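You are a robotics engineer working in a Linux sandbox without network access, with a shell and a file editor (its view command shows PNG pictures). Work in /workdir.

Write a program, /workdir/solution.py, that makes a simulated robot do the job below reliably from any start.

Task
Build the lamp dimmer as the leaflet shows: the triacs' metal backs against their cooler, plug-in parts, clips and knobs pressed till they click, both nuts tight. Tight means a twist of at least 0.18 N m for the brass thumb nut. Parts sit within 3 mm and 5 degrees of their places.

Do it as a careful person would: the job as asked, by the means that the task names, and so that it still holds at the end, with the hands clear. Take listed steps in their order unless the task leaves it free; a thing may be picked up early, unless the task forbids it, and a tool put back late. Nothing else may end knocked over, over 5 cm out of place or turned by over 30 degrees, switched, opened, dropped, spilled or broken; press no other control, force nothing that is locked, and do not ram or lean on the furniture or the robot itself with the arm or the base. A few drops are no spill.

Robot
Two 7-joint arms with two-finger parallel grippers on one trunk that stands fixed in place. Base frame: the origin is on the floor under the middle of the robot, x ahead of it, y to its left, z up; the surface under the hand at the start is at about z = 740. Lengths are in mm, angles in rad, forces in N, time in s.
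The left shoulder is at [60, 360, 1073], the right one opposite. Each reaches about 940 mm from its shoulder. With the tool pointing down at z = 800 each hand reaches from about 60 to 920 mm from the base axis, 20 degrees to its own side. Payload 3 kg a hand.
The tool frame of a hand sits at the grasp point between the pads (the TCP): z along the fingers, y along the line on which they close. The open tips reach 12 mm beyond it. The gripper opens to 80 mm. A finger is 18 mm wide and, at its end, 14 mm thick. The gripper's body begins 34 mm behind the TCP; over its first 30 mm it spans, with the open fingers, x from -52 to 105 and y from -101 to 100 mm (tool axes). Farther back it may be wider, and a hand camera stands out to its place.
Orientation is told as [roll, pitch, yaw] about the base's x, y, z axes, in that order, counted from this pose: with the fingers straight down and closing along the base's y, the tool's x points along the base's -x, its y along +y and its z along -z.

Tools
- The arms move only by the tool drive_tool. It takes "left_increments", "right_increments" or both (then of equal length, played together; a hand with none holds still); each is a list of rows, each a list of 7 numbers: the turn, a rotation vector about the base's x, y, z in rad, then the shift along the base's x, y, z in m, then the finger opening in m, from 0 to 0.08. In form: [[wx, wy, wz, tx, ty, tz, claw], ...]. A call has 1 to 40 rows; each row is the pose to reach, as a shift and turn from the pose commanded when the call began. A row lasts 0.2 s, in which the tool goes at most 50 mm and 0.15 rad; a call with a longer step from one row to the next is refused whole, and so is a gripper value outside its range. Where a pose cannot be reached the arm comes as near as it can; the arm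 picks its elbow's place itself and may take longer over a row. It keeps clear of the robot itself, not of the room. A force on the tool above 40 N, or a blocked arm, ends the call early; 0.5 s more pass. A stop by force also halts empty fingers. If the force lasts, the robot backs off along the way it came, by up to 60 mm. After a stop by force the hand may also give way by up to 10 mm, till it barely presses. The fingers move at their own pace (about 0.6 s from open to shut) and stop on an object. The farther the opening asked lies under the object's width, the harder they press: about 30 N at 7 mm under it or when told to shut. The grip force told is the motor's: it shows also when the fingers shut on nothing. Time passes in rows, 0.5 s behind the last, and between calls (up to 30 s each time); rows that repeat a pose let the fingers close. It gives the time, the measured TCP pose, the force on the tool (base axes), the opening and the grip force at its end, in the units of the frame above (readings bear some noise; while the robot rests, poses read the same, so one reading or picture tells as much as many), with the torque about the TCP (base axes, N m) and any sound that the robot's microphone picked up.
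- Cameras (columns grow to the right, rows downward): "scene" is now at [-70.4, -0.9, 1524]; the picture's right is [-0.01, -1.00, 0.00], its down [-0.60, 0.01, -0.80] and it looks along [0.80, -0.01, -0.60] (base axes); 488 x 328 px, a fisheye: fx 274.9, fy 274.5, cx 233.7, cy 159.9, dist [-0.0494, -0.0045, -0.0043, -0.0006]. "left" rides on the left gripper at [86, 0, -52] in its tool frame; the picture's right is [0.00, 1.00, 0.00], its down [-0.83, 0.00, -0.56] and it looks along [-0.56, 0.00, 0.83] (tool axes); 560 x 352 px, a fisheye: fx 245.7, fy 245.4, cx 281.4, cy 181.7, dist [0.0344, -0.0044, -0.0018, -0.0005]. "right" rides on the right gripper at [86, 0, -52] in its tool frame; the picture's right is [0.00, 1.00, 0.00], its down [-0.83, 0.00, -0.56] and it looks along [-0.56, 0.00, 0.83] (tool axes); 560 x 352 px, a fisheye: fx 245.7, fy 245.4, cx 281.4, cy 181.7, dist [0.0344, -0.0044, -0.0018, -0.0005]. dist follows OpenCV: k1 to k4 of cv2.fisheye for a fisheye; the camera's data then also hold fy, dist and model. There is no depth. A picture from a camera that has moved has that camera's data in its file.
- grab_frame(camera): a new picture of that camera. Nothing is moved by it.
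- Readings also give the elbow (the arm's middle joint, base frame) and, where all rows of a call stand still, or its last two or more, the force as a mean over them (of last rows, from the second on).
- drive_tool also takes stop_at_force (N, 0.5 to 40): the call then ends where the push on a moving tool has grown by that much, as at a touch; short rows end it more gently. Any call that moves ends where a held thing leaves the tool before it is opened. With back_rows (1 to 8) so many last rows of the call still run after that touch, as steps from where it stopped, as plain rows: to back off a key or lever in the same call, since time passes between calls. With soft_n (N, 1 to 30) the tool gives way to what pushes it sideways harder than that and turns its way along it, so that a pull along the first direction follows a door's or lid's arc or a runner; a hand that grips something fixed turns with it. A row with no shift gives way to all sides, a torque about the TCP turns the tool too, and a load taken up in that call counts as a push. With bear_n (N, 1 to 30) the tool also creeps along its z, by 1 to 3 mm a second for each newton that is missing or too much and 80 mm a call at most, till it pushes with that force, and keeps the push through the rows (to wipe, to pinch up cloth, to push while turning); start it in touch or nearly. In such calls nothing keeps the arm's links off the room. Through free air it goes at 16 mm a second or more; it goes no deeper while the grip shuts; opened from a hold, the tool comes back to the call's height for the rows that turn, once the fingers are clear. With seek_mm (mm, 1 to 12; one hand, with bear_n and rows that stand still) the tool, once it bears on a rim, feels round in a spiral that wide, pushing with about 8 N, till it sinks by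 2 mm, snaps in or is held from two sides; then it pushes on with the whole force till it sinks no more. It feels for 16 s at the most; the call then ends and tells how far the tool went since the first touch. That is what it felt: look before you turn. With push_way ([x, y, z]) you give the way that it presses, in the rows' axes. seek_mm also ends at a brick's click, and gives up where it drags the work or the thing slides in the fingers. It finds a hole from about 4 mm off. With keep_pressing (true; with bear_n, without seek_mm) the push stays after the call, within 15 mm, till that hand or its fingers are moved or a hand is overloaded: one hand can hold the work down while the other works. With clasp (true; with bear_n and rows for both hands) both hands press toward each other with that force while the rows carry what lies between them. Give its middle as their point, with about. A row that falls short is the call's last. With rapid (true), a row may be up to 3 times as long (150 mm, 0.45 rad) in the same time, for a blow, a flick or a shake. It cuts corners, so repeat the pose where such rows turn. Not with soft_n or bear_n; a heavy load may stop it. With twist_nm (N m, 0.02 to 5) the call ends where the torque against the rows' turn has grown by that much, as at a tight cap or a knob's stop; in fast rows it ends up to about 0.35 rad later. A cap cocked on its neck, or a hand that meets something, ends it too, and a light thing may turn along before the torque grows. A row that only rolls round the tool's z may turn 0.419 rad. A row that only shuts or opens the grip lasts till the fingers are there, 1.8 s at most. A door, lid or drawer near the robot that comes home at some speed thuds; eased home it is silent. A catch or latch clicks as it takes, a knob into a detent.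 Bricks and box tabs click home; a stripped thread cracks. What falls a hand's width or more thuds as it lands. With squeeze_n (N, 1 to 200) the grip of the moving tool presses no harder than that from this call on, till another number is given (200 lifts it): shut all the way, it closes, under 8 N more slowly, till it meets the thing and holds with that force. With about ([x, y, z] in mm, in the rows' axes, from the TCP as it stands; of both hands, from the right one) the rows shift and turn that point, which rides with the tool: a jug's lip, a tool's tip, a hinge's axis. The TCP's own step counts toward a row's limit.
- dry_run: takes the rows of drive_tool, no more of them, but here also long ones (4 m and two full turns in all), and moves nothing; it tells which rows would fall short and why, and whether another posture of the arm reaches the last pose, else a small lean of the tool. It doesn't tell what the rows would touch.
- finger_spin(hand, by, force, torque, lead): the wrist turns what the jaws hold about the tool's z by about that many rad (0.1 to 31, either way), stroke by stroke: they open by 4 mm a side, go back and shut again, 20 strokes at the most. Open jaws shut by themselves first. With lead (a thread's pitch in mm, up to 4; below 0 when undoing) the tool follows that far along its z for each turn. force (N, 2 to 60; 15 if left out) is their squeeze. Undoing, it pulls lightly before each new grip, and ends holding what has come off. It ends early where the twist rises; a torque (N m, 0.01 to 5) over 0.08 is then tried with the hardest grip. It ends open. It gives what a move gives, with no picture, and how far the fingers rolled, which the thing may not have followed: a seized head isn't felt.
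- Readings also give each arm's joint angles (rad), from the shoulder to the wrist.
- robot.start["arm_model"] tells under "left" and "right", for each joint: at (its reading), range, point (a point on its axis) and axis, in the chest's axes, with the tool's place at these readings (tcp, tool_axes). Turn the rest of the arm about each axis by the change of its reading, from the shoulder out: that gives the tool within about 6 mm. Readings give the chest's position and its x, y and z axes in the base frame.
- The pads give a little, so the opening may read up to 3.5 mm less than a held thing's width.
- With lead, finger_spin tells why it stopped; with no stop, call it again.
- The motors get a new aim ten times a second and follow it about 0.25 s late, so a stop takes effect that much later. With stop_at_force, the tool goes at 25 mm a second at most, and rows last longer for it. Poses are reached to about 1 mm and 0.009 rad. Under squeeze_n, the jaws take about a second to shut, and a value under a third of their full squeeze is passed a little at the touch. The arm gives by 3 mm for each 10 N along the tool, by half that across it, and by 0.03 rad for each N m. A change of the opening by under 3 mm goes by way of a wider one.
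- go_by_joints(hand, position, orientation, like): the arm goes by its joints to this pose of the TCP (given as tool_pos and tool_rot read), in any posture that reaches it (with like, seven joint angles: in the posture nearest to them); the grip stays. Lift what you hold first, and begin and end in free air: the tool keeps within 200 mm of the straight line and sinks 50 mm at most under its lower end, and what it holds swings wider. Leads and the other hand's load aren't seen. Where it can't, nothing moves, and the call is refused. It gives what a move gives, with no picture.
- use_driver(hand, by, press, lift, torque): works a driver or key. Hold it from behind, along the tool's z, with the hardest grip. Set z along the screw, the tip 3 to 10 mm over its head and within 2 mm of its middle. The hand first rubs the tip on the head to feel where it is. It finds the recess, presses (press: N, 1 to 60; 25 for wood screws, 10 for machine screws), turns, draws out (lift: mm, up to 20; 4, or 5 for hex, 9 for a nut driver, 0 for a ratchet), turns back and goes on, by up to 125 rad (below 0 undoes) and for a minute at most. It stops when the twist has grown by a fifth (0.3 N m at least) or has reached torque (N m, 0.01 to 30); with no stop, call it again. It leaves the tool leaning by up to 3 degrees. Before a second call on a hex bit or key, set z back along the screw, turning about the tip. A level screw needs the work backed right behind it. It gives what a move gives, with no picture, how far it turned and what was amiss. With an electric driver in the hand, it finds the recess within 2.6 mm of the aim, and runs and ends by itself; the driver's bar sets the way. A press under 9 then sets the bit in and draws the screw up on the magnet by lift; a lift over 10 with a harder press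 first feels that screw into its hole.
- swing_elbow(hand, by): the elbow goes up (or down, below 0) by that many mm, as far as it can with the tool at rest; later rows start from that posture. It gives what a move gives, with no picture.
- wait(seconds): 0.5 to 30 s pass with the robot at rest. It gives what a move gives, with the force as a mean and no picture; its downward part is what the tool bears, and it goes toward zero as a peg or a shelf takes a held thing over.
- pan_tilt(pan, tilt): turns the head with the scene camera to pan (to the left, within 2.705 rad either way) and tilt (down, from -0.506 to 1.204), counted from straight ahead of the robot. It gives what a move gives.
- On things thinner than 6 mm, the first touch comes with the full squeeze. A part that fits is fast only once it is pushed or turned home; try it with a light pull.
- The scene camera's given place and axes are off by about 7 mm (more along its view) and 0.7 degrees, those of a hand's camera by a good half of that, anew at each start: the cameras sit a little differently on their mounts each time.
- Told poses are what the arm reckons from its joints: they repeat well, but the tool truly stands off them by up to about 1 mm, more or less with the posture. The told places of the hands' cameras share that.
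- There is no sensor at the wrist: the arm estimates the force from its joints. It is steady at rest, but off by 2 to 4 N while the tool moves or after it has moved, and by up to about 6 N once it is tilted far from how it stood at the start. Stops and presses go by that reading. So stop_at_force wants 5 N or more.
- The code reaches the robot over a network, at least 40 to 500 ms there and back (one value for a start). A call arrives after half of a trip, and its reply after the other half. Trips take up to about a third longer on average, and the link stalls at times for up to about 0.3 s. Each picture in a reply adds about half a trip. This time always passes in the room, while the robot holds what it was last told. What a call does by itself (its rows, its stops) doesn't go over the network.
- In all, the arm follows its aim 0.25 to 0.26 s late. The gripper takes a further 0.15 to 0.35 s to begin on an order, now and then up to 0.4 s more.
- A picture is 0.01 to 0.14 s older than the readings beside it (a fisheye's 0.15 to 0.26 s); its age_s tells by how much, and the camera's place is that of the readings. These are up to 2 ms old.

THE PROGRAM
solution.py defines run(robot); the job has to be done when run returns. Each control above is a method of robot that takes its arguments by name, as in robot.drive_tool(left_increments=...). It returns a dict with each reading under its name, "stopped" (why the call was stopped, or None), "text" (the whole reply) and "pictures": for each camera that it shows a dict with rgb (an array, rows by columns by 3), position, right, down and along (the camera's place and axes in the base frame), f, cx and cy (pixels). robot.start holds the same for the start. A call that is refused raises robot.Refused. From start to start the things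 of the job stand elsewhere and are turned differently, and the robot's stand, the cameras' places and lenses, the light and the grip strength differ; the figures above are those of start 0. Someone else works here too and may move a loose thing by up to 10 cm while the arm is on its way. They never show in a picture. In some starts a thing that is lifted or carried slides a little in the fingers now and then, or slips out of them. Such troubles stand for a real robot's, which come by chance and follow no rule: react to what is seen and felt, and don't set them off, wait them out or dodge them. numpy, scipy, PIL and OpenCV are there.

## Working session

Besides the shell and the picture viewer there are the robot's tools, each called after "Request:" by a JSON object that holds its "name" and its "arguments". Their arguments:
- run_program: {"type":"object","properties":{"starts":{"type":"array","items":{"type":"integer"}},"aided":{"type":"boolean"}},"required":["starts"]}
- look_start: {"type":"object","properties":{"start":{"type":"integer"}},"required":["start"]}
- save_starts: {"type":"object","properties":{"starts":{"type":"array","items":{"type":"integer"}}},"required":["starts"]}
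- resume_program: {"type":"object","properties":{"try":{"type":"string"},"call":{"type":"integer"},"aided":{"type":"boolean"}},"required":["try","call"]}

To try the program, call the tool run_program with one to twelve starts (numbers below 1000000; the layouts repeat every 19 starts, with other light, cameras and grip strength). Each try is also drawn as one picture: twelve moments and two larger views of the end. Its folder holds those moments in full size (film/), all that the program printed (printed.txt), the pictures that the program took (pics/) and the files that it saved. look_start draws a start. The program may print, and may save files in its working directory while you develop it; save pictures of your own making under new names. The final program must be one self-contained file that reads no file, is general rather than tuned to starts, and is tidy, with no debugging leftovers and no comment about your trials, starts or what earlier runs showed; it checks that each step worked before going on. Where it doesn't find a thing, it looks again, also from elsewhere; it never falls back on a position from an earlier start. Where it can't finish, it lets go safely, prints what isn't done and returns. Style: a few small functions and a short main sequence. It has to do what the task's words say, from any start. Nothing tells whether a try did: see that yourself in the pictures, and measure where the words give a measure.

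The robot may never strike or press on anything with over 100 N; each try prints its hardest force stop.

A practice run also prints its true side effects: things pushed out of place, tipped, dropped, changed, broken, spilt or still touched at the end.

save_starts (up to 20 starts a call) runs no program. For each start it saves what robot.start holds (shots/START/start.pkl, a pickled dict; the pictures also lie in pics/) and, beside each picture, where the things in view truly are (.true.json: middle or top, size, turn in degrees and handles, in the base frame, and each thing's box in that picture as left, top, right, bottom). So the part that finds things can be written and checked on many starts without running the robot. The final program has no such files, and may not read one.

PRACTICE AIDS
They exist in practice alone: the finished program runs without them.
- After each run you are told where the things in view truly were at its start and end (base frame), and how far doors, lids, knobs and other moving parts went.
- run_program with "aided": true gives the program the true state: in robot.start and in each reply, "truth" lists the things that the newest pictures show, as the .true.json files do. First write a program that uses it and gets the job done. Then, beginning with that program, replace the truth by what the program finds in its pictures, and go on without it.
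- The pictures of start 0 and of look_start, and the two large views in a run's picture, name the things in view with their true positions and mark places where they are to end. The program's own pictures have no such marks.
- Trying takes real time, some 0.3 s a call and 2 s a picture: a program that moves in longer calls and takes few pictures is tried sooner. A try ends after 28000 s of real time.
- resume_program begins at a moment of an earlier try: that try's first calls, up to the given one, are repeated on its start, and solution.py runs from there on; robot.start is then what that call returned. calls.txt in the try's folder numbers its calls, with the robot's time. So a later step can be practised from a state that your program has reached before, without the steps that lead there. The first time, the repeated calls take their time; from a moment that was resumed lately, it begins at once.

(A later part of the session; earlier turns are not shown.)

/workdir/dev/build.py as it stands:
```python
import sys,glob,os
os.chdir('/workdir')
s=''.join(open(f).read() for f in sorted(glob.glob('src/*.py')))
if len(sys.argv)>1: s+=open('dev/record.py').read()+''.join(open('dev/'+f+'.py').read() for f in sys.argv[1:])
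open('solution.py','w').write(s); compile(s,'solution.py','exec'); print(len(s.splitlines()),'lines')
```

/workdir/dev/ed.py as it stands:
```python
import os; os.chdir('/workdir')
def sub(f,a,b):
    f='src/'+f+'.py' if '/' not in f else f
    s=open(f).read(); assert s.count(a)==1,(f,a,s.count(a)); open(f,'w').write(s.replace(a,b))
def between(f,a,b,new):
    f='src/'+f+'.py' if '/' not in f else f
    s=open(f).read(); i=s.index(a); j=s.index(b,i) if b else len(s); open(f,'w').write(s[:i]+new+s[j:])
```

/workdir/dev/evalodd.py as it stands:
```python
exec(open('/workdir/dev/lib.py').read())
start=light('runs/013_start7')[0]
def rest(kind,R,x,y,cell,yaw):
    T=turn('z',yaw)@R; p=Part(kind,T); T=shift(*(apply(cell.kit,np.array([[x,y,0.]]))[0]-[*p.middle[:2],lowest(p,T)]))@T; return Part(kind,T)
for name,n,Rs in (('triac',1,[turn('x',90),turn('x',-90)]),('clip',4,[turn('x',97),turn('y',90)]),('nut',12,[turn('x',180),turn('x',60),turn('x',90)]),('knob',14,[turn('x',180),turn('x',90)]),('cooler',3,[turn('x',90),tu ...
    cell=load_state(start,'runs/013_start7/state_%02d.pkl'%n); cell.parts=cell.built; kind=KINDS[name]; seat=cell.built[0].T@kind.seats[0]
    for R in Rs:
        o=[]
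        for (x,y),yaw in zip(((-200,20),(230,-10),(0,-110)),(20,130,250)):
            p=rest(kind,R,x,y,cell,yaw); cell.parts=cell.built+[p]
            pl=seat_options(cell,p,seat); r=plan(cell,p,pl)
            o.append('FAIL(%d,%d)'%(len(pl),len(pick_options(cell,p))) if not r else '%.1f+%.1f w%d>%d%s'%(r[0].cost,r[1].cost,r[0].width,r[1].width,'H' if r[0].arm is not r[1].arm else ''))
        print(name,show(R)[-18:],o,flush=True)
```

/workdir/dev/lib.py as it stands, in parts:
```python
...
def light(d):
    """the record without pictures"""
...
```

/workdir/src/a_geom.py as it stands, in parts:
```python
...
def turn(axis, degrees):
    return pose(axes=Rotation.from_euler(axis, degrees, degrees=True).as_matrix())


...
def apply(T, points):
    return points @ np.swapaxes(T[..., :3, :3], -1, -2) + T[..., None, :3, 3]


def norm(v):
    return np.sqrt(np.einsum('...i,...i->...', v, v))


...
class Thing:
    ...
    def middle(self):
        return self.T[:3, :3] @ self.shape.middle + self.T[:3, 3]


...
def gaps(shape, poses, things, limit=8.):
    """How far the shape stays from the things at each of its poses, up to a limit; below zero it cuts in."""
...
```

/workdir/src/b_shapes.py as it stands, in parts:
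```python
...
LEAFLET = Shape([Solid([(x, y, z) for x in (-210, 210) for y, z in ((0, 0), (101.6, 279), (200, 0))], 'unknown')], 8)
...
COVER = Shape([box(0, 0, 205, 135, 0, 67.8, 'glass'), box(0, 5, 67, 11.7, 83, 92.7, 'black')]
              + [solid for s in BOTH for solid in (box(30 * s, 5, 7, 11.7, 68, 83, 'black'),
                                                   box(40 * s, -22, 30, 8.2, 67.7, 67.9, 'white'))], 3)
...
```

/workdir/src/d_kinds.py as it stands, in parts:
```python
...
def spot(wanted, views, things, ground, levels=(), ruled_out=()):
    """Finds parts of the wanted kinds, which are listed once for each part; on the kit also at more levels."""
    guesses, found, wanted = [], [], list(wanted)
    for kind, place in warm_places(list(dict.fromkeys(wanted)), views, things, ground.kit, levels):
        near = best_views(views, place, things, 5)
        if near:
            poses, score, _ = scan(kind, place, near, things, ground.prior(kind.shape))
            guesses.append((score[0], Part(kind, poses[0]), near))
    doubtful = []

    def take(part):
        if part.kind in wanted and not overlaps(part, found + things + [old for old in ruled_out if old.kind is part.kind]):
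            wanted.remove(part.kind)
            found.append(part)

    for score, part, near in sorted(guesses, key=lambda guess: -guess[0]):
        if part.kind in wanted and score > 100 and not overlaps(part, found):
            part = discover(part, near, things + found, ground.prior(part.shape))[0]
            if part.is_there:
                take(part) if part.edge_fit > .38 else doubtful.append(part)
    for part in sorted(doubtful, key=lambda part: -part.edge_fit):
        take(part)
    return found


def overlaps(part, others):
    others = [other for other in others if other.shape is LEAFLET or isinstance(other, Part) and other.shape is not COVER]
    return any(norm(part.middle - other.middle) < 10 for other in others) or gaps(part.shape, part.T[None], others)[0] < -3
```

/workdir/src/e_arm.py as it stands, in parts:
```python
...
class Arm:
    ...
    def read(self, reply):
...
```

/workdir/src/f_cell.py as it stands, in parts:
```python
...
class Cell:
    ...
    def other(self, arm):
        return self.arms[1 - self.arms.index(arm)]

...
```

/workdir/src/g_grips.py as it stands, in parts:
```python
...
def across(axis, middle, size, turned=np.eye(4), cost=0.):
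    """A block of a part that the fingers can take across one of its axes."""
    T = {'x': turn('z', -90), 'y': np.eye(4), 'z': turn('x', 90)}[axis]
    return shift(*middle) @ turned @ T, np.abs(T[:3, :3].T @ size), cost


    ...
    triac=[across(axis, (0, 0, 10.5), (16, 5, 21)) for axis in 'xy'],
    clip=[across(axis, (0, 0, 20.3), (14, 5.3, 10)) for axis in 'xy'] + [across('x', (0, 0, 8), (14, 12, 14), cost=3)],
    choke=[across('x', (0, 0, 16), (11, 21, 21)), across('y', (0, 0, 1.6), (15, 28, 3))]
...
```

View /tmp/o.png

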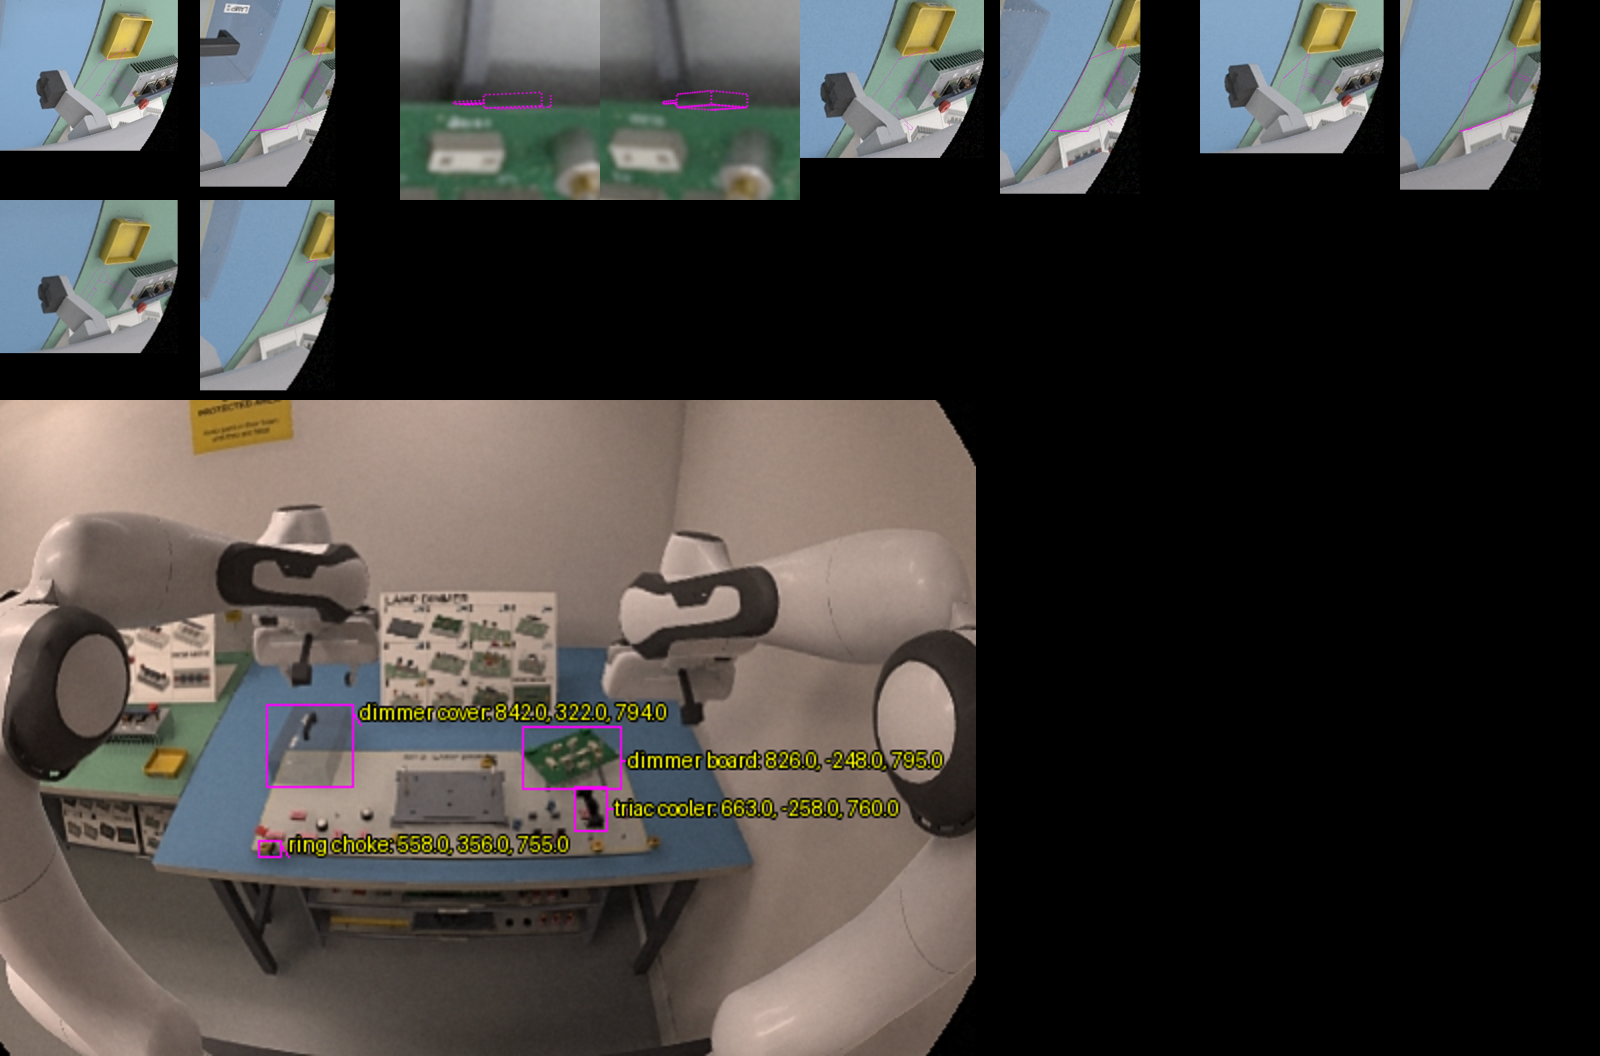

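```bash
cd /workdir && export OMP_NUM_THREADS=1 OPENBLAS_NUM_THREADS=1 && cat > /tmp/e.py <<'EOF'
exec(open('/workdir/dev/ed.py').read())
sub('d_kinds',"""        if part.kind in wanted and score > 100 and not overlaps(part, found):""","""        on_table = abs(apply(ground.back, part.middle[None])[0, 0]) < 590 - part.shape.radius
        if part.kind in wanted and score > 100 and on_table and not overlaps(part, found):""")
sub('g_grips',"[across('x', (0, 0, 8), (14, 12, 14), cost=3)]","[across(axis, (0, 0, 7), (14, 13.6, 14), cost=3) for axis in 'xy']")
sub('dev/evalodd.py',"light('runs/013_start7')","light('runs/013_start16')")
sub('dev/evalodd.py',"'runs/013_start7/state","'runs/013_start16/state")
sub('dev/evalodd.py',"('triac',1,[turn('x',90),turn('x',-90)]),","")
EOF
python3 /tmp/e.py; (timeout 560 python3 dev/evalspot.py 9 > /tmp/es.txt 2>&1 &)
timeout 550 python3 dev/evalodd.py 2>&1 | grep -v Gimbal; sleep 130; cat /tmp/es.txt
```

```text
clip  rpy [97.  0.  0.] ['5.9+2.6 w14>5H', '5.5+2.7 w14>5H', '5.5+4.9 w14>14H']
clip  rpy [-0. 90.  0.] ['5.4+3.1 w14>5H', '5.3+2.9 w14>5H', '7.5+4.6 w5>5']
nut y [180.   0.   0.] ['3.7+3.4 w26>26H', '3.6+3.6 w26>26H', '4.3+3.6 w26>26H']
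nut  rpy [60.  0.  0.] ['FAIL(180,314)', 'FAIL(180,365)', 'FAIL(180,210)']
nut  rpy [90.  0.  0.] ['5.4+3.9 w26>26H', '5.4+4.1 w26>26H', 'FAIL(180,198)']
knob y [180.   0.   0.] ['2.9+2.6 w23>23H', '2.3+2.8 w23>23H', '2.9+3.6 w23>23H']
knob  rpy [90.  0.  0.] ['4.0+4.0 w23>23H', '4.0+3.6 w23>23H', '6.0+5.6 w23>23']
cooler  rpy [90.  0.  0.] ['3.2+1.9 w20>24H', '3.3+2.6 w20>24H', '3.1+3.8 w13>13H']
cooler y [-90.   0.   0.] ['2.8+2.7 w20>20H', '2.5+2.8 w20>20H', '2.8+2.8 w20>20H']
cooler y [180.   0.   0.] ['2.0+1.9 w20>24H', '1.5+2.3 w24>20H', '2.1+2.1 w20>24H']
cooler  rpy [-0. 90.  0.] ['3.7+2.0 w24>24H', '3.4+2.2 w24>24H', '3.6+1.8 w24>24H']
009_start2 16 36s 
010_start0 16 29s 
010_start3 16 30s tri 2.0/0.60 !!388mm 143deg [163. 274.  21.]
010_start7 16 29s 
010_start9 16 27s 
010_start12 16 26s 
010_start16 16 25s 
010_start20 16 29s tri 1.7/0.40 !!186mm 111deg [309.  39.   8.]
010_start32 16 30s 
```

View /tmp/s.png

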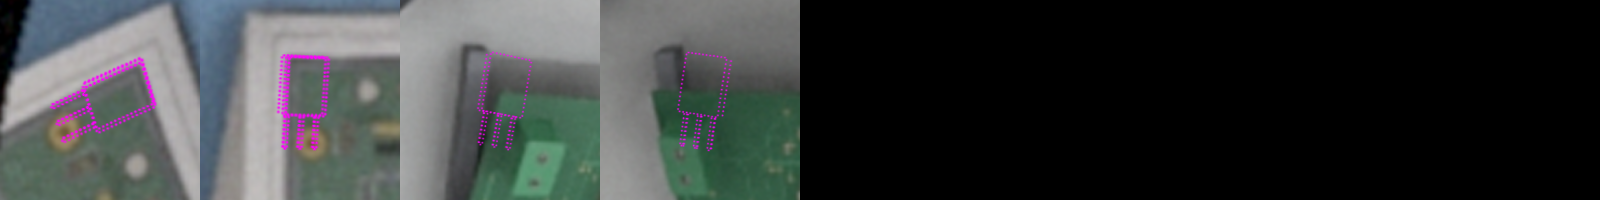

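```bash
cd /workdir && cat > /tmp/e.py <<'EOF'
exec(open('/workdir/dev/ed.py').read())
between('d_kinds',"def overlaps(part, others):",None,'''def overlaps(part, others):
    """Whether a pose is taken by another part, or is that of a picture on the leaflet."""
    parts = [other for other in others if isinstance(other, Part) and other.shape is not COVER]
    leaflet = [other for other in others if other.shape is LEAFLET]
    return (any(norm(part.middle - other.middle) < 10 for other in parts) or gaps(part.shape, part.T[None], parts)[0] < -3
            or gaps(part.shape, part.T[None], leaflet)[0] < (-12 if part.kind.large else 4))
''')
EOF
python3 /tmp/e.py; python3 dev/build.py hooks; cp -r src /tmp/src_014; df -h /workdir | tail -1; du -sh runs
```

```text
1963 lines
/dev/vda        252G  4.2G   77G   6% /
2.7G	runs
```

Request:
{"name": "run_program", "arguments": {"starts": [3,7,0,9,1,4], "aided": true}}

```text
start 3: the program ran to its end; ended at 5314 s after 1245 calls; force stops 0; side effects: none; picture: runs/014_start3/film.png
truly, at the start (base frame, mm): dimmer board middle [653.0, -254.0, 795.0], turned 36.0 degrees; triac cooler middle [501.0, -240.0, 771.0], turned -90.0 degrees; dimmer cover middle [644.0, 398.0, 794.0], turned 119.0 degrees; power triac middle [440.0, -95.0, 766.0], turned -90.0 degrees; power triac middle [440.0, -140.0, 766.0], turned -90.0 degrees; spring clip middle [518.0, -70.0, 761.0], turned 111.0 degrees; spring clip middle [520.0, -142.0, 761.0], turned -81.0 degrees; ring choke middle [459.0, 150.0, 755.0], turned -4.0 degrees; ring choke middle [405.0, 43.0, 754.0], turned -5.0 degrees; mains capacitor middle [431.0, 363.0, 757.0], turned 172.0 degrees; mains capacitor middle [371.0, 109.0, 745.0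], turned 179.0 degrees; plug-in fuse middle [422.0, 156.0, 753.0], turned 170.0 degrees; brass thumb nut middle [393.0, -263.0, 749.0], turned -42.0 degrees; brass thumb nut middle [463.0, -325.0, 749.0], turned 158.0 degrees; dimmer knob middle [612.0, 217.0, 756.0], turned -150.0 degrees; dimmer knob middle [503.0, 285.0, 756.0], turned -90.0 degrees
truly, at the end (base frame, mm): dimmer board middle [555.0, 65.0, 805.0], turned -90.0 degrees; triac cooler middle [596.0, 65.0, 784.0], turned -90.0 degrees; dimmer cover middle [554.0, 64.0, 806.0], turned -90.0 degrees; power triac middle [581.0, 87.0, 788.0], turned -90.0 degrees; power triac middle [581.0, 43.0, 788.0], turned -90.0 degrees; spring clip middle [582.0, 87.0, 805.0], turned 90.0 degrees; spring clip middle [582.0, 43.0, 805.0], turned -88.0 degrees; ring choke middle [551.0, 123.0, 790.0], turned 90.0 degrees; ring choke middle [551.0, 7.0, 790.0], turned -90.0 degrees; mains capacitor middle [544.0, 44.0, 785.0], turned 90.0 degrees; mains capacitor middle [544.0, 86.0, 785.0], turned -90.0 degrees; plug-in fuse middle [512.0, 65.0, 784.0], turned -90.0 degrees; brass thumb nut middle [554.0, 149.0, 834.0], turned 83.0 degrees; brass thumb nut middle [554.0, -21.0, 834.0], turned 119.0 degrees; dimmer knob middle [512.0, 105.0, 838.0], turned -8.0 degrees; dimmer knob middle [511.0, 25.0, 838.0], turned -10.0 degrees
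Starting again with the nut: the nut does not get tight
Starting again with the nut: the nut does not get tight
Starting again with the nut: the nut does not get tight
Starting again with the nut: the nut does not get tight
Starting again with the nut: the nut does not get tight
cpu 168 s, 313 MB

start 7: the program ran to its end; ended at 8532 s after 1673 calls; force stops 0; side effects: none; picture: runs/014_start7/film.png
truly, at the start (base frame, mm): dimmer board middle [863.0, -246.0, 791.0], turned -9.0 degrees; triac cooler middle [679.0, -199.0, 760.0], turned 108.0 degrees; dimmer cover middle [818.0, 328.0, 794.0], turned 179.0 degrees; power triac middle [590.0, -95.0, 766.0], turned -90.0 degrees; power triac middle [590.0, -140.0, 766.0], turned -90.0 degrees; spring clip middle [617.0, -87.0, 761.0], turned -90.0 degrees; spring clip middle [650.0, -140.0, 763.0], turned -90.0 degrees; ring choke middle [701.0, 437.0, 755.0], turned -90.0 degrees; ring choke middle [529.0, 106.0, 747.0], turned 57.0 degrees; mains capacitor middle [824.0, 219.0, 753.0], turned -96.0 degrees; mains capacitor middle [548.0, 254.0, 751.0], turned 148.0 degrees; plug-in fuse middle [548.0, 429.0, 750.0], turned 20.0 degrees; brass thumb nut middle [520.0, -273.0, 747.0], turned 74.0 degrees; brass thumb nut middle [659.0, -380.0, 747.0], turned 56.0 degrees; dimmer knob middle [749.0, 216.0, 756.0], turned 131.0 degrees; dimmer knob middle [648.0, 240.0, 756.0], turned 125.0 degrees
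truly, at the end (base frame, mm): dimmer board middle [705.0, 64.0, 805.0], turned -90.0 degrees; triac cooler middle [746.0, 64.0, 784.0], turned -90.0 degrees; dimmer cover middle [704.0, 64.0, 806.0], turned -91.0 degrees; power triac middle [731.0, 86.0, 788.0], turned -90.0 degrees; power triac middle [731.0, 42.0, 789.0], turned -92.0 degrees; spring clip middle [733.0, 86.0, 805.0], turned -90.0 degrees; spring clip middle [733.0, 42.0, 805.0], turned -92.0 degrees; ring choke middle [701.0, 6.0, 790.0], turned -90.0 degrees; ring choke middle [702.0, 122.0, 790.0], turned 90.0 degrees; mains capacitor middle [694.0, 43.0, 785.0], turned -90.0 degrees; mains capacitor middle [694.0, 85.0, 785.0], turned 90.0 degrees; plug-in fuse middle [662.0, 65.0, 784.0], turned -90.0 degrees; brass thumb nut middle [706.0, 150.0, 834.0], turned -50.0 degrees; brass thumb nut middle [704.0, -20.0, 834.0], turned -39.0 degrees; dimmer knob middle [749.0, 216.0, 756.0], turned 130.0 degrees; dimmer knob middle [648.0, 240.0, 756.0], turned 125.0 degrees
Starting again with the choke: the choke had no room to be taken
Starting again with the choke: the choke had no room to be taken
Starting again with the capacitor: the capacitor cannot be handed over as it sits
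Starting again with the capacitor: the right arm did not get there: stopped (right hand): the held thing left the tool; the commanded pose is now the measured one
Starting again with the nut: the nut does not get tight
Starting again with the nut: the nut does not get tight
Starting again with the nut: the nut does not get tight
Starting again with the nut: the nut does not get tight
Starting again with the nut: the nut does not get tight
Starting again with the nut: the nut does not get tight
Starting again with the nut: the nut does not get tight
Starting again with the nut: the nut does not get tight
Starting again with the nut: the nut does not get tight
Starting again with the nut: the nut does not get tight
GAVE UP nut
Not done, as a nut could not be built in. Not built in: nut, knob, knob.
cpu 192 s, 326 MB

start 0: the program ran to its end; ended at 6376 s after 1457 calls; force stops 0; side effects: none; picture: runs/014_start0/film.png
truly, at the start (base frame, mm): dimmer board middle [826.0, -248.0, 795.0], turned -62.0 degrees; triac cooler middle [663.0, -258.0, 760.0], turned 5.0 degrees; dimmer cover middle [842.0, 322.0, 794.0], turned 176.0 degrees; power triac middle [590.0, -145.0, 766.0], turned -90.0 degrees; power triac middle [590.0, -190.0, 766.0], turned -90.0 degrees; spring clip middle [625.0, -113.0, 761.0], turned 64.0 degrees; spring clip middle [672.0, -184.0, 761.0], turned -136.0 degrees; ring choke middle [810.0, -66.0, 755.0], turned -47.0 degrees; ring choke middle [558.0, 356.0, 755.0], turned -94.0 degrees; mains capacitor middle [566.0, 306.0, 753.0], turned 152.0 degrees; mains capacitor middle [597.0, 107.0, 753.0], turned -104.0 degrees; plug-in fuse middle [604.0, 380.0, 753.0], turned -115.0 degrees; brass thumb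 nut middle [566.0, -258.0, 755.0], turned -106.0 degrees; brass thumb nut middle [574.0, -375.0, 749.0], turned 111.0 degrees; dimmer knob middle [653.0, 175.0, 756.0], turned -90.0 degrees; dimmer knob middle [621.0, 260.0, 756.0], turned -13.0 degrees
truly, at the end (base frame, mm): dimmer board middle [705.0, 15.0, 805.0], turned -90.0 degrees; triac cooler middle [747.0, 15.0, 784.0], turned -90.0 degrees; dimmer cover middle [704.0, 15.0, 806.0], turned -90.0 degrees; power triac middle [731.0, 37.0, 789.0], turned -88.0 degrees; spring clip middle [733.0, 37.0, 805.0], turned 92.0 degrees; spring clip middle [733.0, -7.0, 805.0], turned -89.0 degrees; ring choke middle [701.0, 73.0, 790.0], turned 90.0 degrees; ring choke middle [540.0, 393.0, 747.0], turned -90.0 degrees; mains capacitor middle [694.0, -6.0, 785.0], turned -90.0 degrees; mains capacitor middle [694.0, 36.0, 785.0], turned 90.0 degrees; plug-in fuse middle [662.0, 15.0, 784.0], turned -90.0 degrees; brass thumb nut middle [704.0, 100.0, 834.0], turned -94.0 degrees; brass thumb nut middle [574.0, -377.0, 749.0], turned 113.0 degrees; dimmer knob middle [653.0, 175.0, 756.0], turned -90.0 degrees; dimmer knob middle [621.0, 260.0, 756.0], turned -13.0 degrees
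Starting again with the board: the right arm did not get there: stopped (right hand): the held thing left the tool; the commanded pose is now the measured one
Starting again with the board: the right arm did not get there: stopped (right hand): the held thing left the tool; the commanded pose is now the measured one
Starting again with the choke: the choke had no room to be taken
Starting again with the choke: the choke had no room to be taken
Starting again with the choke: the choke had no room to be taken
Starting again with the choke: the choke had no room to be taken
Starting again with the choke: the choke had no room to be taken
Starting again with the choke: the choke had no room to be taken
Starting again with the choke: the choke had no room to be taken
GAVE UP choke
Starting again with the nut: the nut does not get tight
Starting again with the nut: the nut does not get tight
Starting again with the nut: the nut does not get tight
Starting again with the nut: the nut does not get tight
Starting again with the nut: the nut does not get tight
Starting again with the nut: the nut does not get tight
GAVE UP nut
Not done, as a nut could not be built in. Not built in: cover, nut, nut, knob, knob.
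cpu 259 s, 326 MB

start 9: the program ran to its end; ended at 6315 s after 1439 calls; force stops 0; side effects: none; picture: runs/014_start9/film.png
truly, at the start (base frame, mm): dimmer board middle [765.0, -329.0, 792.0], turned -169.0 degrees; triac cooler middle [573.0, -262.0, 760.0], turned -113.0 degrees; dimmer cover middle [717.0, 351.0, 794.0], turned 109.0 degrees; power triac middle [540.0, -145.0, 766.0], turned -90.0 degrees; power triac middle [540.0, -190.0, 766.0], turned -90.0 degrees; spring clip middle [573.0, -123.0, 761.0], turned 162.0 degrees; spring clip middle [600.0, -190.0, 763.0], turned -90.0 degrees; ring choke middle [553.0, 349.0, 769.0], turned -94.0 degrees; ring choke middle [755.0, 81.0, 755.0], turned -11.0 degrees; mains capacitor middle [568.0, 426.0, 745.0], turned 82.0 degrees; mains capacitor middle [504.0, 272.0, 753.0], turned 38.0 degrees; plug-in fuse middle [529.0, 428.0, 745.0], turned 159.0 degrees; brass thumb nut middle [506.0, -246.0, 755.0], turned 9.0 degrees; brass thumb nut middle [499.0, -398.0, 747.0], turned 130.0 degrees; dimmer knob middle [608.0, 162.0, 756.0], turned 31.0 degrees; dimmer knob middle [571.0, 261.0, 756.0], turned -72.0 degrees
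truly, at the end (base frame, mm): dimmer board middle [655.0, 15.0, 805.0], turned -90.0 degrees; triac cooler middle [697.0, 15.0, 784.0], turned -90.0 degrees; dimmer cover middle [655.0, 15.0, 806.0], turned -90.0 degrees; power triac middle [682.0, 36.0, 789.0], turned -89.0 degrees; power triac middle [681.0, -6.0, 789.0], turned -90.0 degrees; spring clip middle [683.0, 37.0, 805.0], turned 92.0 degrees; spring clip middle [683.0, -7.0, 805.0], turned -90.0 degrees; ring choke middle [652.0, -43.0, 790.0], turned -90.0 degrees; ring choke middle [652.0, 73.0, 790.0], turned 90.0 degrees; mains capacitor middle [644.0, -6.0, 785.0], turned 90.0 degrees; mains capacitor middle [645.0, 36.0, 785.0], turned 90.0 degrees; plug-in fuse middle [612.0, 15.0, 785.0], turned -90.0 degrees; brass thumb nut middle [656.0, 99.0, 834.0], turned -119.0 degrees; brass thumb nut middle [655.0, -71.0, 834.0], turned 101.0 degrees; dimmer knob middle [613.0, 55.0, 838.0], turned -102.0 degrees; dimmer knob middle [612.0, -25.0, 838.0], turned -72.0 degrees
Starting again with the fuse: the left arm did not get there: stopped (left hand): the held thing left the tool; the commanded pose is now the measured one
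Starting again with the capacitor: the capacitor had no room to be taken
Starting again with the nut: the right arm did not get there: stopped (right hand): the held thing left the tool; the commanded pose is now the measured one
Starting again with the nut: the right arm did not get there: stopped (right hand): the held thing left the tool; the commanded pose is now the measured one
Starting again with the nut: the nut does not get tight
Starting again with the nut: the nut does not get tight
Starting again with the nut: the nut does not get tight
Starting again with the nut: the nut does not get tight
Starting again with the nut: the nut does not get tight
cpu 196 s, 312 MB

start 1: the program ran to its end; ended at 5753 s after 1674 calls; force stops 3, the hardest at 40 N; side effects: none; picture: runs/014_start1/film.png
truly, at the start (base frame, mm): dimmer board middle [836.0, -297.0, 794.0], turned 177.0 degrees; triac cooler middle [664.0, -406.0, 760.0], turned 44.0 degrees; dimmer cover middle [808.0, 251.0, 794.0], turned -172.0 degrees; power triac middle [590.0, -195.0, 766.0], turned -90.0 degrees; power triac middle [590.0, -240.0, 766.0], turned -90.0 degrees; spring clip middle [749.0, -196.0, 761.0], turned 143.0 degrees; spring clip middle [638.0, -274.0, 761.0], turned -177.0 degrees; ring choke middle [525.0, 76.0, 747.0], turned -31.0 degrees; ring choke middle [592.0, -154.0, 755.0], turned 133.0 degrees; mains capacitor middle [761.0, 99.0, 753.0], turned -18.0 degrees; mains capacitor middle [604.0, 258.0, 753.0], turned 126.0 degrees; plug-in fuse middle [595.0, 88.0, 753.0], turned -69.0 degrees; brass thumb nut middle [590.0, -300.0, 755.0], turned 90.0 degrees; brass thumb nut middle [523.0, -311.0, 747.0], turned 136.0 degrees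; dimmer knob middle [673.0, 137.0, 756.0], turned 158.0 degrees; dimmer knob middle [648.0, 220.0, 756.0], turned -103.0 degrees
truly, at the end (base frame, mm): dimmer board middle [705.0, -35.0, 805.0], turned -90.0 degrees; triac cooler middle [747.0, -36.0, 784.0], turned -90.0 degrees; dimmer cover middle [704.0, -34.0, 806.0], turned -90.0 degrees; power triac middle [731.0, -13.0, 789.0], turned -90.0 degrees; power triac middle [731.0, -57.0, 789.0], turned -90.0 degrees; spring clip middle [733.0, -14.0, 805.0], turned 90.0 degrees; spring clip middle [733.0, -58.0, 805.0], turned 90.0 degrees; ring choke middle [701.0, 23.0, 790.0], turned 90.0 degrees; ring choke middle [702.0, -75.0, 785.0], turned -90.0 degrees; mains capacitor middle [713.0, -49.0, 781.0], turned 180.0 degrees; mains capacitor middle [694.0, -14.0, 785.0], turned -90.0 degrees; plug-in fuse middle [662.0, -35.0, 784.0], turned -90.0 degrees; brass thumb nut middle [705.0, 49.0, 834.0], turned 26.0 degrees; brass thumb nut middle [704.0, -121.0, 834.0], turned 77.0 degrees; dimmer knob middle [662.0, 5.0, 838.0], turned -54.0 degrees; dimmer knob middle [662.0, -75.0, 838.0], turned -154.0 degrees
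Starting again with the choke: the choke did not stay in its seat
Starting again with the choke: the choke had no room to be taken
Starting again with the choke: the choke had no room to be taken
Starting again with the choke: the choke had no room to be taken
Starting again with the choke: the capacitor is not where it was
Starting again with the choke: there is no way to get at the part
GAVE UP choke
Starting again with the capacitor: the capacitor had no room to be taken
Starting again with the capacitor: the capacitor had no room to be taken
Starting again with the capacitor: the capacitor had no room to be taken
Starting again with the capacitor: the capacitor had no room to be taken
Starting again with the capacitor: the left arm did not get there: stopped (left hand): the held thing left the tool; the commanded pose is now the measured one
Starting again with the capacitor: the capacitor had no room to be taken
Starting again with the capacitor: the capacitor was not carried on: stopped in row 1 (right hand): the force on the tool changed by as much as was asked; the commanded pose now lies on the row's line, as far along as the tool got
Starting again with the capacitor: the capacitor was not carried on: stopped in row 1 (left hand): the force on the tool changed by as much as was asked; the commanded pose now lies on the row's line, as far along as the tool got
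Starting again with the capacitor: the capacitor was not carried on: stopped in row 1 (left hand): the force on the tool changed by as much as was asked; the commanded pose now lies on the row's line, as far along as the tool got
Starting again with the capacitor: the capacitor did not stay in its seat
Starting again with the capacitor: there is no way to get at the part
GAVE UP capacitor
Starting again with the nut: the nut does not get tight
Starting again with the nut: the nut does not get tight
Starting again with the nut: the nut does not get tight
Starting again with the nut: the nut does not get tight
cpu 260 s, 306 MB

start 4: the program ran to its end; ended at 6045 s after 1152 calls; force stops 0; side effects: none; picture: runs/014_start4/film.png
truly, at the start (base frame, mm): dimmer board middle [714.0, -243.0, 791.0], turned 177.0 degrees; triac cooler middle [535.0, -254.0, 760.0], turned -112.0 degrees; dimmer cover middle [696.0, 309.0, 794.0], turned -169.0 degrees; power triac middle [490.0, -145.0, 766.0], turned -90.0 degrees; power triac middle [490.0, -190.0, 766.0], turned -90.0 degrees; spring clip middle [590.0, -174.0, 761.0], turned -73.0 degrees; spring clip middle [522.0, -193.0, 761.0], turned -113.0 degrees; ring choke middle [492.0, 57.0, 755.0], turned -69.0 degrees; ring choke middle [447.0, 56.0, 752.0], turned -14.0 degrees; mains capacitor middle [744.0, 67.0, 753.0], turned -150.0 degrees; mains capacitor middle [442.0, 174.0, 754.0], turned 166.0 degrees; plug-in fuse middle [468.0, 252.0, 753.0], turned 175.0 degrees; brass thumb nut middle [429.0, -227.0, 747.0], turned 38.0 degrees; brass thumb nut middle [445.0, -360.0, 749.0], turned -156.0 degrees; dimmer knob middle [524.0, 191.0, 756.0], turned -59.0 degrees; dimmer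 knob middle [546.0, 286.0, 756.0], turned -25.0 degrees
truly, at the end (base frame, mm): dimmer board middle [605.0, 16.0, 805.0], turned -90.0 degrees; triac cooler middle [646.0, 17.0, 784.0], turned -90.0 degrees; dimmer cover middle [604.0, 15.0, 806.0], turned -90.0 degrees; power triac middle [631.0, 38.0, 790.0], turned -90.0 degrees; power triac middle [631.0, -5.0, 789.0], turned -91.0 degrees; spring clip middle [632.0, 43.0, 805.0], turned 89.0 degrees; spring clip middle [633.0, -5.0, 805.0], turned -90.0 degrees; ring choke middle [601.0, 74.0, 790.0], turned 90.0 degrees; ring choke middle [601.0, -42.0, 790.0], turned -90.0 degrees; mains capacitor middle [594.0, 38.0, 785.0], turned 90.0 degrees; mains capacitor middle [594.0, -5.0, 785.0], turned 90.0 degrees; plug-in fuse middle [562.0, 16.0, 784.0], turned -90.0 degrees; brass thumb nut middle [604.0, 101.0, 834.0], turned -26.0 degrees; brass thumb nut middle [443.0, -360.0, 749.0], turned -157.0 degrees; dimmer knob middle [524.0, 191.0, 756.0], turned -59.0 degrees; dimmer knob middle [546.0, 286.0, 756.0], turned -25.0 degrees
Starting again with the choke: the choke had no room to be taken
Starting again with the nut: the nut does not get tight
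Starting again with the nut: the nut does not get tight
Starting again with the nut: the nut does not get tight
Starting again with the nut: the nut does not get tight
Starting again with the nut: the nut does not get tight
Starting again with the nut: the nut does not get tight
GAVE UP nut
Not done, as a nut could not be built in. Not built in: nut, nut, knob, knob.
cpu 156 s, 308 MB
```

```bash
cd /workdir; grep -n -A22 -m1 "tighten" runs/014_start3/log.txt | cut -c1-330; echo; grep "spin" runs/014_start3/log.txt | cut -c1-250 | tail -8; for s in 3 7 0 9 1 4; do echo $s $(grep -c refused runs/014_start$s/log.txt) $(grep -c "NO WATCHER" runs/014_start$s/log.txt) $(grep -c SURVEY runs/014_start$s/log.txt); done
```

```text
200:[683]   -- tighten
201-[688]     spin [-1.1 -0.6 22.4] tilt 0.6 38.2 [-0.19, -0.16, -0.08] None ['fingers rolled: 12.008', 'strokes: 5']
202-[693]     spin [-0.1 -0.4 15.7] tilt 0.9 38.4 [-0.24, 0.0, 0.0] None ['fingers rolled: 12.008', 'strokes: 5']
203-[698]     spin [-0.6 -0.4 15.6] tilt 0.9 38.4 [-0.48, -0.09, 0.03] None ['fingers rolled: 12.008', 'strokes: 6']
204-[703]     spin [-0.4 -0.1 17.3] tilt 0.2 38.4 [-0.29, -0.12, -0.08] the twist at the wrist rose to the torque asked for ['fingers rolled: 2.95', 'strokes: 4', 'stopped: the twist at the wrist rose to the torque asked for']
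205-[707]     spin [-0.1 -0.6 17. ] tilt 0.4 38.4 [-0.25, -0.06, -0.03] the twist at the wrist rose to the torque asked for ['fingers rolled: 0.035', 'strokes: 2', 'stopped: the twist at the wrist rose to the torque asked for']
206-[711]    109 put_in nut 3.1/0.61 moved 1.0 mm 3.8 deg true [-1.1, -0.9, -0.3] tilt 0/4
207-[711]   misfit [ 0.3  1.3 -0.1] 3.8 -0.07721575002256031
208-[711] NUT [85.   0.  57.4]
209-[716]    110 study nut 3.0/0.55 [1765] true [-0.3, 0.2, 1.5] tilt 10/11
210-[716]   plan 4.2+2.6 right w26/35 tilt 11 [ 0.  0. 18.] place tilt 0 [ 0.  0. 18.]
211-[719]    111 grasp nut 2.6/0.50 moved 0.7 mm 0.2 deg true [0.1, -0.2, 1.1] tilt 10/11
212-[721]    112 grasp nut 2.7/0.45 moved 0.4 mm 0.5 deg true [0.2, -0.1, 0.7] tilt 10/10
213-[726]   grasp w 24.8 of 26 F [ 2.  0. -0.] g 30
214-[729]    113 in_hand nut 3.2/0.62 moved 0.4 mm 1.6 deg true [0.3, 0.3, 0.7] tilt 1/0
215-[735]    114 in_hand nut 2.8/0.52 moved 0.7 mm 0.3 deg true [-0.4, 0.3, 0.2] tilt 1/0
216-[740]    115 in_hand nut 2.8/0.55 moved 0.4 mm 0.4 deg true [0.5, -0.0, 0.7] tilt 1/0
217-[744]     push 7 N went 8.6 of 16.3 off [-0.2  0.2  5.7] F [2. 1. 0.] w 24.8 stop 
218-[744]   -- tighten
219-[750]     spin [-0.1 -0.7 22.1] tilt 0.5 38.8 [0.12, 0.21, 0.09] None ['fingers rolled: 12.008', 'strokes: 5']
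220-[755]     spin [ 0.4 -0.8 14.3] tilt 0.5 40.0 [-0.03, 0.16, 0.12] None ['fingers rolled: 12.008', 'strokes: 5']
221-[760]     spin [-0.3 -1.  15.4] tilt 0.4 38.4 [0.06, -0.03, 0.15] None ['fingers rolled: 12.008', 'strokes: 6']
222-[765]     spin [-0.3 -1.1 17.4] tilt 0.5 38.2 [0.05, 0.23, -0.02] the twist at the wrist rose to the torque asked for ['fingers rolled: 2.164', 'strokes: 5', 'stopped: the twist at the wrist rose to the torque asked for']

[1119]     spin [ 0.  -1.  16.1] tilt 0.2 38.4 [0.22, 0.32, 0.11] the twist at the wrist rose to the torque asked for ['fingers rolled: 8.971', 'strokes: 10', 'stopped: the twist at the wrist rose to the torque asked for']
[1135]     spin [ 0.  -0.7 17.3] tilt 0.2 38.2 [0.27, 0.24, 0.15] the twist at the wrist rose to the torque asked for ['fingers rolled: 2.094', 'strokes: 4', 'stopped: the twist at the wrist rose to the torque asked for']
[1138]     spin [-0.4 -1.1 17.3] tilt 0.2 38.4 [0.42, 0.17, 0.06] None ['fingers rolled: 3.002', 'strokes: 3']
[1143]     spin [ 0.6 -0.7 18.5] tilt 0.7 38.2 [0.29, 0.15, 0.05] None ['fingers rolled: 11.519', 'strokes: 8']
[1148]     spin [ 0.2 -0.6 17.4] tilt 0.1 38.4 [0.28, 0.21, 0.11] the twist at the wrist rose to the torque asked for ['fingers rolled: 0.017', 'strokes: 2', 'stopped: the twist at the wrist rose to the torque asked for']
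[1153]     spin [-0.9 -1.3 17.1] tilt 0.7 38.2 [0.26, 0.27, 0.03] None ['fingers rolled: 3.002', 'strokes: 4']
[1158]     spin [-0.1 -0.6 17.4] tilt 0.5 38.4 [0.26, 0.25, 0.02] the twist at the wrist rose to the torque asked for ['fingers rolled: 3.264', 'strokes: 5', 'stopped: the twist at the wrist rose to the torque asked for']
[1163]     spin [-0.3 -0.7 17.6] tilt 0.1 38.8 [0.25, 0.14, -0.03] the twist at the wrist rose to the torque asked for ['fingers rolled: 2.129', 'strokes: 4', 'stopped: the twist at the wrist rose to the torque asked for']
3 1 0 1
7 2 0 2
0 3 0 7
9 1 1 3
1 6 0 3
4 0 0 1
```

```bash
cd /workdir && cat > /tmp/t2.py <<'EOF'
exec(open('/workdir/dev/lib.py').read())
for s in (3,4,9,0):
    start,L=light('runs/014_start%d'%s); print('start',s); n=0; last=None
    for i,(name,kw,r) in enumerate(L):
        if isinstance(r,str): continue
        if name=='finger_spin':
            h=kw['hand']; n+=1
            if n>22: break
            tt=[(t['centre'],t['yaw']) for t in r.get('truth') or [] if 'nut' in t['name'] and t['centre'][2]>800]
            print(' ',i,h[0],kw['by'],'t %.0f'%(r['time']-last),'z %.1f'%r[h+'_tool_pos'][2],'Tz',r[h+'_wrist_torque'][2],'F',r[h+'_ft_force'],(r['stopped'] or '')[:30],r.get('fingers rolled'),r.get('strokes'),r.get('heard',''))
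        last=r['time']
EOF
python3 /tmp/t2.py
```

```text
start 3Traceback (most recent call last):
  File "/tmp/t2.py", line 11, in <module>
    last=r['time']
         ~^^^^^^^^
KeyError: 'time'
```

```bash
cd /workdir && sed -i "s/last=r\['time'\]/last=r.get('time',last)/" /tmp/t2.py && python3 /tmp/t2.py
```

```text
start 3
  687 l 12 t 43 z 849.3 Tz -0.08 F [-0.2, 1.0, 0.5]  12.008 5 
  692 l 12 t 52 z 842.6 Tz 0.0 F [0.9, 0.4, 0.9]  12.008 5 
  697 l 12 t 52 z 842.5 Tz 0.03 F [-1.1, 2.9, 0.7]  12.008 6 
  702 l 12 t 28 z 844.2 Tz -0.08 F [-0.7, 0.9, 0.1] the twist at the wrist rose to 2.95 4 
  706 l 3 t 13 z 843.9 Tz -0.03 F [-1.3, 0.4, 0.8] the twist at the wrist rose to 0.035 2 
  749 r 12 t 42 z 849.0 Tz 0.09 F [2.2, -0.3, 0.4]  12.008 5 
  754 r 12 t 52 z 841.2 Tz 0.12 F [2.8, 0.4, -0.2]  12.008 5 
  759 r 12 t 53 z 842.3 Tz 0.15 F [1.4, -0.6, 1.2]  12.008 6 
  764 r 12 t 36 z 844.3 Tz -0.02 F [3.2, -0.6, 1.3] the twist at the wrist rose to 2.164 5 
  769 r 3 t 20 z 844.3 Tz 0.01 F [1.8, 0.5, -0.1]  3.002 3 
  774 r 12 t 57 z 843.5 Tz 0.09 F [-0.3, 1.1, -0.9]  12.008 6 
  779 r 12 t 69 z 844.7 Tz 0.05 F [2.4, 1.8, -0.5]  10.455 7 
  782 r 12 t 40 z 843.2 Tz 0.13 F [3.1, -0.8, 0.8] the twist at the wrist rose to 5.69 5 
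  787 r 3 t 17 z 844.3 Tz -0.05 F [1.2, -0.2, -1.8]  3.002 3 
  792 r 12 t 47 z 844.1 Tz -0.02 F [3.0, 0.8, -0.3] the twist at the wrist rose to 3.142 6 
  797 r 3 t 20 z 843.8 Tz 0.04 F [4.1, -0.2, -0.2]  3.002 3 
  802 r 12 t 67 z 843.9 Tz 0.03 F [2.6, 0.8, -0.3] the twist at the wrist rose to 9.233 7 
  807 r 3 t 30 z 843.9 Tz -0.07 F [3.6, 0.7, -1.0]  3.002 4 
  812 r 12 t 64 z 844.7 Tz 0.04 F [3.1, -0.3, -0.5]  11.17 7 
  829 l 12 t 17 z 844.5 Tz -0.1 F [-1.4, 0.5, 0.5] the twist at the wrist rose to 1.117 3 
  834 l 3 t 18 z 844.0 Tz -0.04 F [0.7, 0.7, -0.5]  3.002 3 
  837 l 12 t 70 z 844.6 Tz -0.12 F [-1.3, 0.9, 0.3] the twist at the wrist rose to 7.051 9 
start 4
  686 l 12 t 44 z 847.8 Tz -0.14 F [-0.2, 0.6, -0.8]  12.008 5 
  691 l 12 t 54 z 841.3 Tz -0.16 F [-0.6, 1.5, 0.4]  12.008 5 
  696 l 12 t 54 z 842.0 Tz -0.27 F [-0.3, 0.8, -1.1]  12.008 6 
  701 l 12 t 63 z 846.2 Tz -0.14 F [-1.2, 0.8, 0.0]  12.008 7 
  706 l 12 t 30 z 844.8 Tz -0.14 F [-0.8, 0.6, -0.7] the twist at the wrist rose to 3.613 4 
  711 l 3 t 21 z 845.1 Tz -0.27 F [-1.0, 0.1, -0.6]  3.002 3 
  716 l 12 t 58 z 846.1 Tz -0.14 F [0.6, -0.3, -0.2]  12.008 5 
  721 l 12 t 62 z 845.3 Tz -0.13 F [-0.3, 0.3, -0.9]  12.008 7 
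  726 l 12 t 49 z 845.7 Tz -0.14 F [-0.7, 0.7, 0.6]  12.008 5 
  731 l 12 t 60 z 846.6 Tz -0.09 F [-1.0, -0.5, -0.6]  12.008 5 
  736 l 12 t 57 z 846.1 Tz -0.16 F [-0.9, 0.5, -0.1]  12.008 5 
  741 l 12 t 55 z 846.0 Tz -0.13 F [-0.5, 0.6, -0.2]  12.008 5 
  746 l 12 t 58 z 845.6 Tz -0.03 F [-1.5, 1.1, 0.3]  12.008 6 
  751 l 12 t 63 z 846.7 Tz -0.06 F [-1.8, -0.3, 0.1]  12.008 7 
  768 r 12 t 64 z 844.0 Tz -0.08 F [0.6, 1.7, 2.9]  12.008 7 
  773 r 12 t 69 z 844.6 Tz 0.01 F [-0.1, 1.6, 1.2] the twist at the wrist rose to 10.28 8 
  778 r 3 t 11 z 843.7 Tz 0.17 F [-0.6, 1.1, 0.7]  3.002 2 
  783 r 12 t 63 z 843.2 Tz 0.04 F [0.2, 1.6, 2.8]  10.071 6 
  788 r 12 t 62 z 843.2 Tz 0.04 F [0.3, 1.7, 1.4]  12.008 7 
  793 r 12 t 61 z 843.7 Tz 0.02 F [1.0, 1.6, 1.8]  12.008 8 
  798 r 12 t 67 z 843.3 Tz 0.02 F [0.5, 1.9, 0.8]  12.008 6 
  801 r 12 t 62 z 843.3 Tz 0.19 F [-1.0, 1.6, 2.1]  12.008 6 
start 9
  808 l 12 t 42 z 849.4 Tz 0.01 F [2.0, -0.1, -2.8]  12.008 5 
  813 l 12 t 50 z 843.5 Tz -0.05 F [3.0, -0.2, -1.8]  12.008 5 
  818 l 12 t 51 z 841.6 Tz 0.01 F [1.9, 1.0, -1.3]  12.008 5 
  823 l 12 t 56 z 845.7 Tz -0.06 F [2.8, 1.0, -0.9]  12.008 6 
  828 l 12 t 63 z 845.0 Tz -0.02 F [2.9, 1.3, -2.4] the twist at the wrist rose to 6.283 9 
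  833 l 3 t 18 z 844.7 Tz -0.03 F [0.3, 0.1, -2.9]  3.002 3 
  838 l 12 t 40 z 844.9 Tz -0.08 F [2.1, 0.6, -1.2] the twist at the wrist rose to 4.765 5 
  843 l 3 t 18 z 844.8 Tz -0.05 F [3.0, -0.6, -0.2]  3.002 3 
  848 l 12 t 60 z 846.0 Tz 0.0 F [3.2, 0.8, -1.6]  12.008 8 
  853 l 12 t 55 z 845.2 Tz -0.15 F [3.3, -0.4, -0.5]  12.008 5 
  858 l 12 t 72 z 844.8 Tz -0.01 F [1.7, 0.9, -2.9]  10.577 8 
  863 l 12 t 58 z 845.0 Tz 0.04 F [2.2, 1.7, -0.3]  12.008 7 
  868 l 12 t 68 z 845.7 Tz 0.05 F [2.9, 1.0, -0.3]  12.008 9 
  873 l 12 t 24 z 844.5 Tz -0.03 F [3.0, 1.8, -2.1] the twist at the wrist rose to 1.745 4 
  890 r 12 t 43 z 844.0 Tz -0.12 F [-0.5, 1.3, -0.2]  12.008 5 
  894 r 12 t 53 z 843.2 Tz 0.02 F [0.4, 0.7, 0.4]  12.008 5 
  899 r 12 t 62 z 844.1 Tz -0.04 F [0.7, 1.1, 0.6] the twist at the wrist rose to 8.552 7 
  904 r 3 t 18 z 843.9 Tz -0.08 F [0.1, 0.4, -0.6]  3.002 3 
  909 r 12 t 39 z 843.2 Tz 0.02 F [0.0, 1.3, 0.3] the twist at the wrist rose to 3.403 5 
  914 r 3 t 18 z 844.1 Tz 0.12 F [0.6, 0.6, -0.6]  3.002 2 
  919 r 12 t 56 z 844.5 Tz 0.23 F [0.3, 0.5, -0.6]  12.008 5 
  924 r 12 t 26 z 844.7 Tz -0.02 F [0.6, -0.6, -1.1] the twist at the wrist rose to 1.728 3 
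start 0
  984 r 12 t 42 z 848.9 Tz 0.22 F [-0.4, 2.2, 1.8]  12.008 5 
  989 r 12 t 52 z 840.6 Tz 0.02 F [-1.1, 1.3, 2.0]  12.008 6 
  994 r 12 t 42 z 843.2 Tz 0.05 F [-0.6, 1.8, 3.0]  12.008 5 
  999 r 12 t 56 z 842.4 Tz 0.18 F [-0.3, 2.4, 3.0]  12.008 5 
  1004 r 12 t 61 z 842.5 Tz 0.22 F [-0.7, 1.9, 1.5]  12.008 6 
  1009 r 12 t 59 z 844.9 Tz 0.19 F [-0.6, 2.6, 1.7]  12.008 6 
  1014 r 12 t 54 z 843.7 Tz -0.01 F [-0.9, 0.2, 1.5]  12.008 6 
  1019 r 12 t 60 z 842.5 Tz 0.14 F [-0.3, 1.3, 1.9]  12.008 7 
  1024 r 12 t 44 z 843.3 Tz 0.0 F [0.6, 1.6, 3.0]  12.008 5 
  1029 r 12 t 55 z 843.4 Tz 0.14 F [0.2, 2.6, 1.6]  12.008 5 
  1034 r 12 t 56 z 842.1 Tz 0.03 F [-0.8, 1.5, 2.7]  12.008 5 
  1039 r 12 t 56 z 843.9 Tz -0.05 F [0.7, 3.0, 1.5]  12.008 6 
  1044 r 12 t 65 z 844.0 Tz 0.15 F [-1.8, 0.7, 1.3]  7.505 9 
  1049 r 12 t 58 z 844.7 Tz 0.08 F [-1.5, 2.7, 1.2] the twist at the wrist rose to 4.782 7 
  1065 l 12 t 57 z 844.2 Tz 0.02 F [0.2, -3.2, 3.7]  12.008 7 
  1070 l 12 t 68 z 844.1 Tz 0.19 F [-0.3, -2.1, 2.2]  12.008 8 
  1075 l 12 t 44 z 844.2 Tz 0.12 F [0.1, -1.3, 2.1]  12.008 5 
  1080 l 12 t 70 z 843.9 Tz 0.12 F [-0.4, -3.7, 3.0]  12.008 9 
  1085 l 12 t 60 z 844.7 Tz -0.07 F [-1.3, -3.5, 4.0]  12.008 6 
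  1090 l 12 t 47 z 845.3 Tz 0.02 F [-0.2, -2.9, 3.0] the twist at the wrist rose to 4.765 6 
  1095 l 3 t 19 z 844.2 Tz -0.02 F [0.0, -2.6, 3.3]  3.002 3 
  1100 l 12 t 63 z 845.5 Tz 0.23 F [0.0, -2.4, 3.1]  10.088 6 
```

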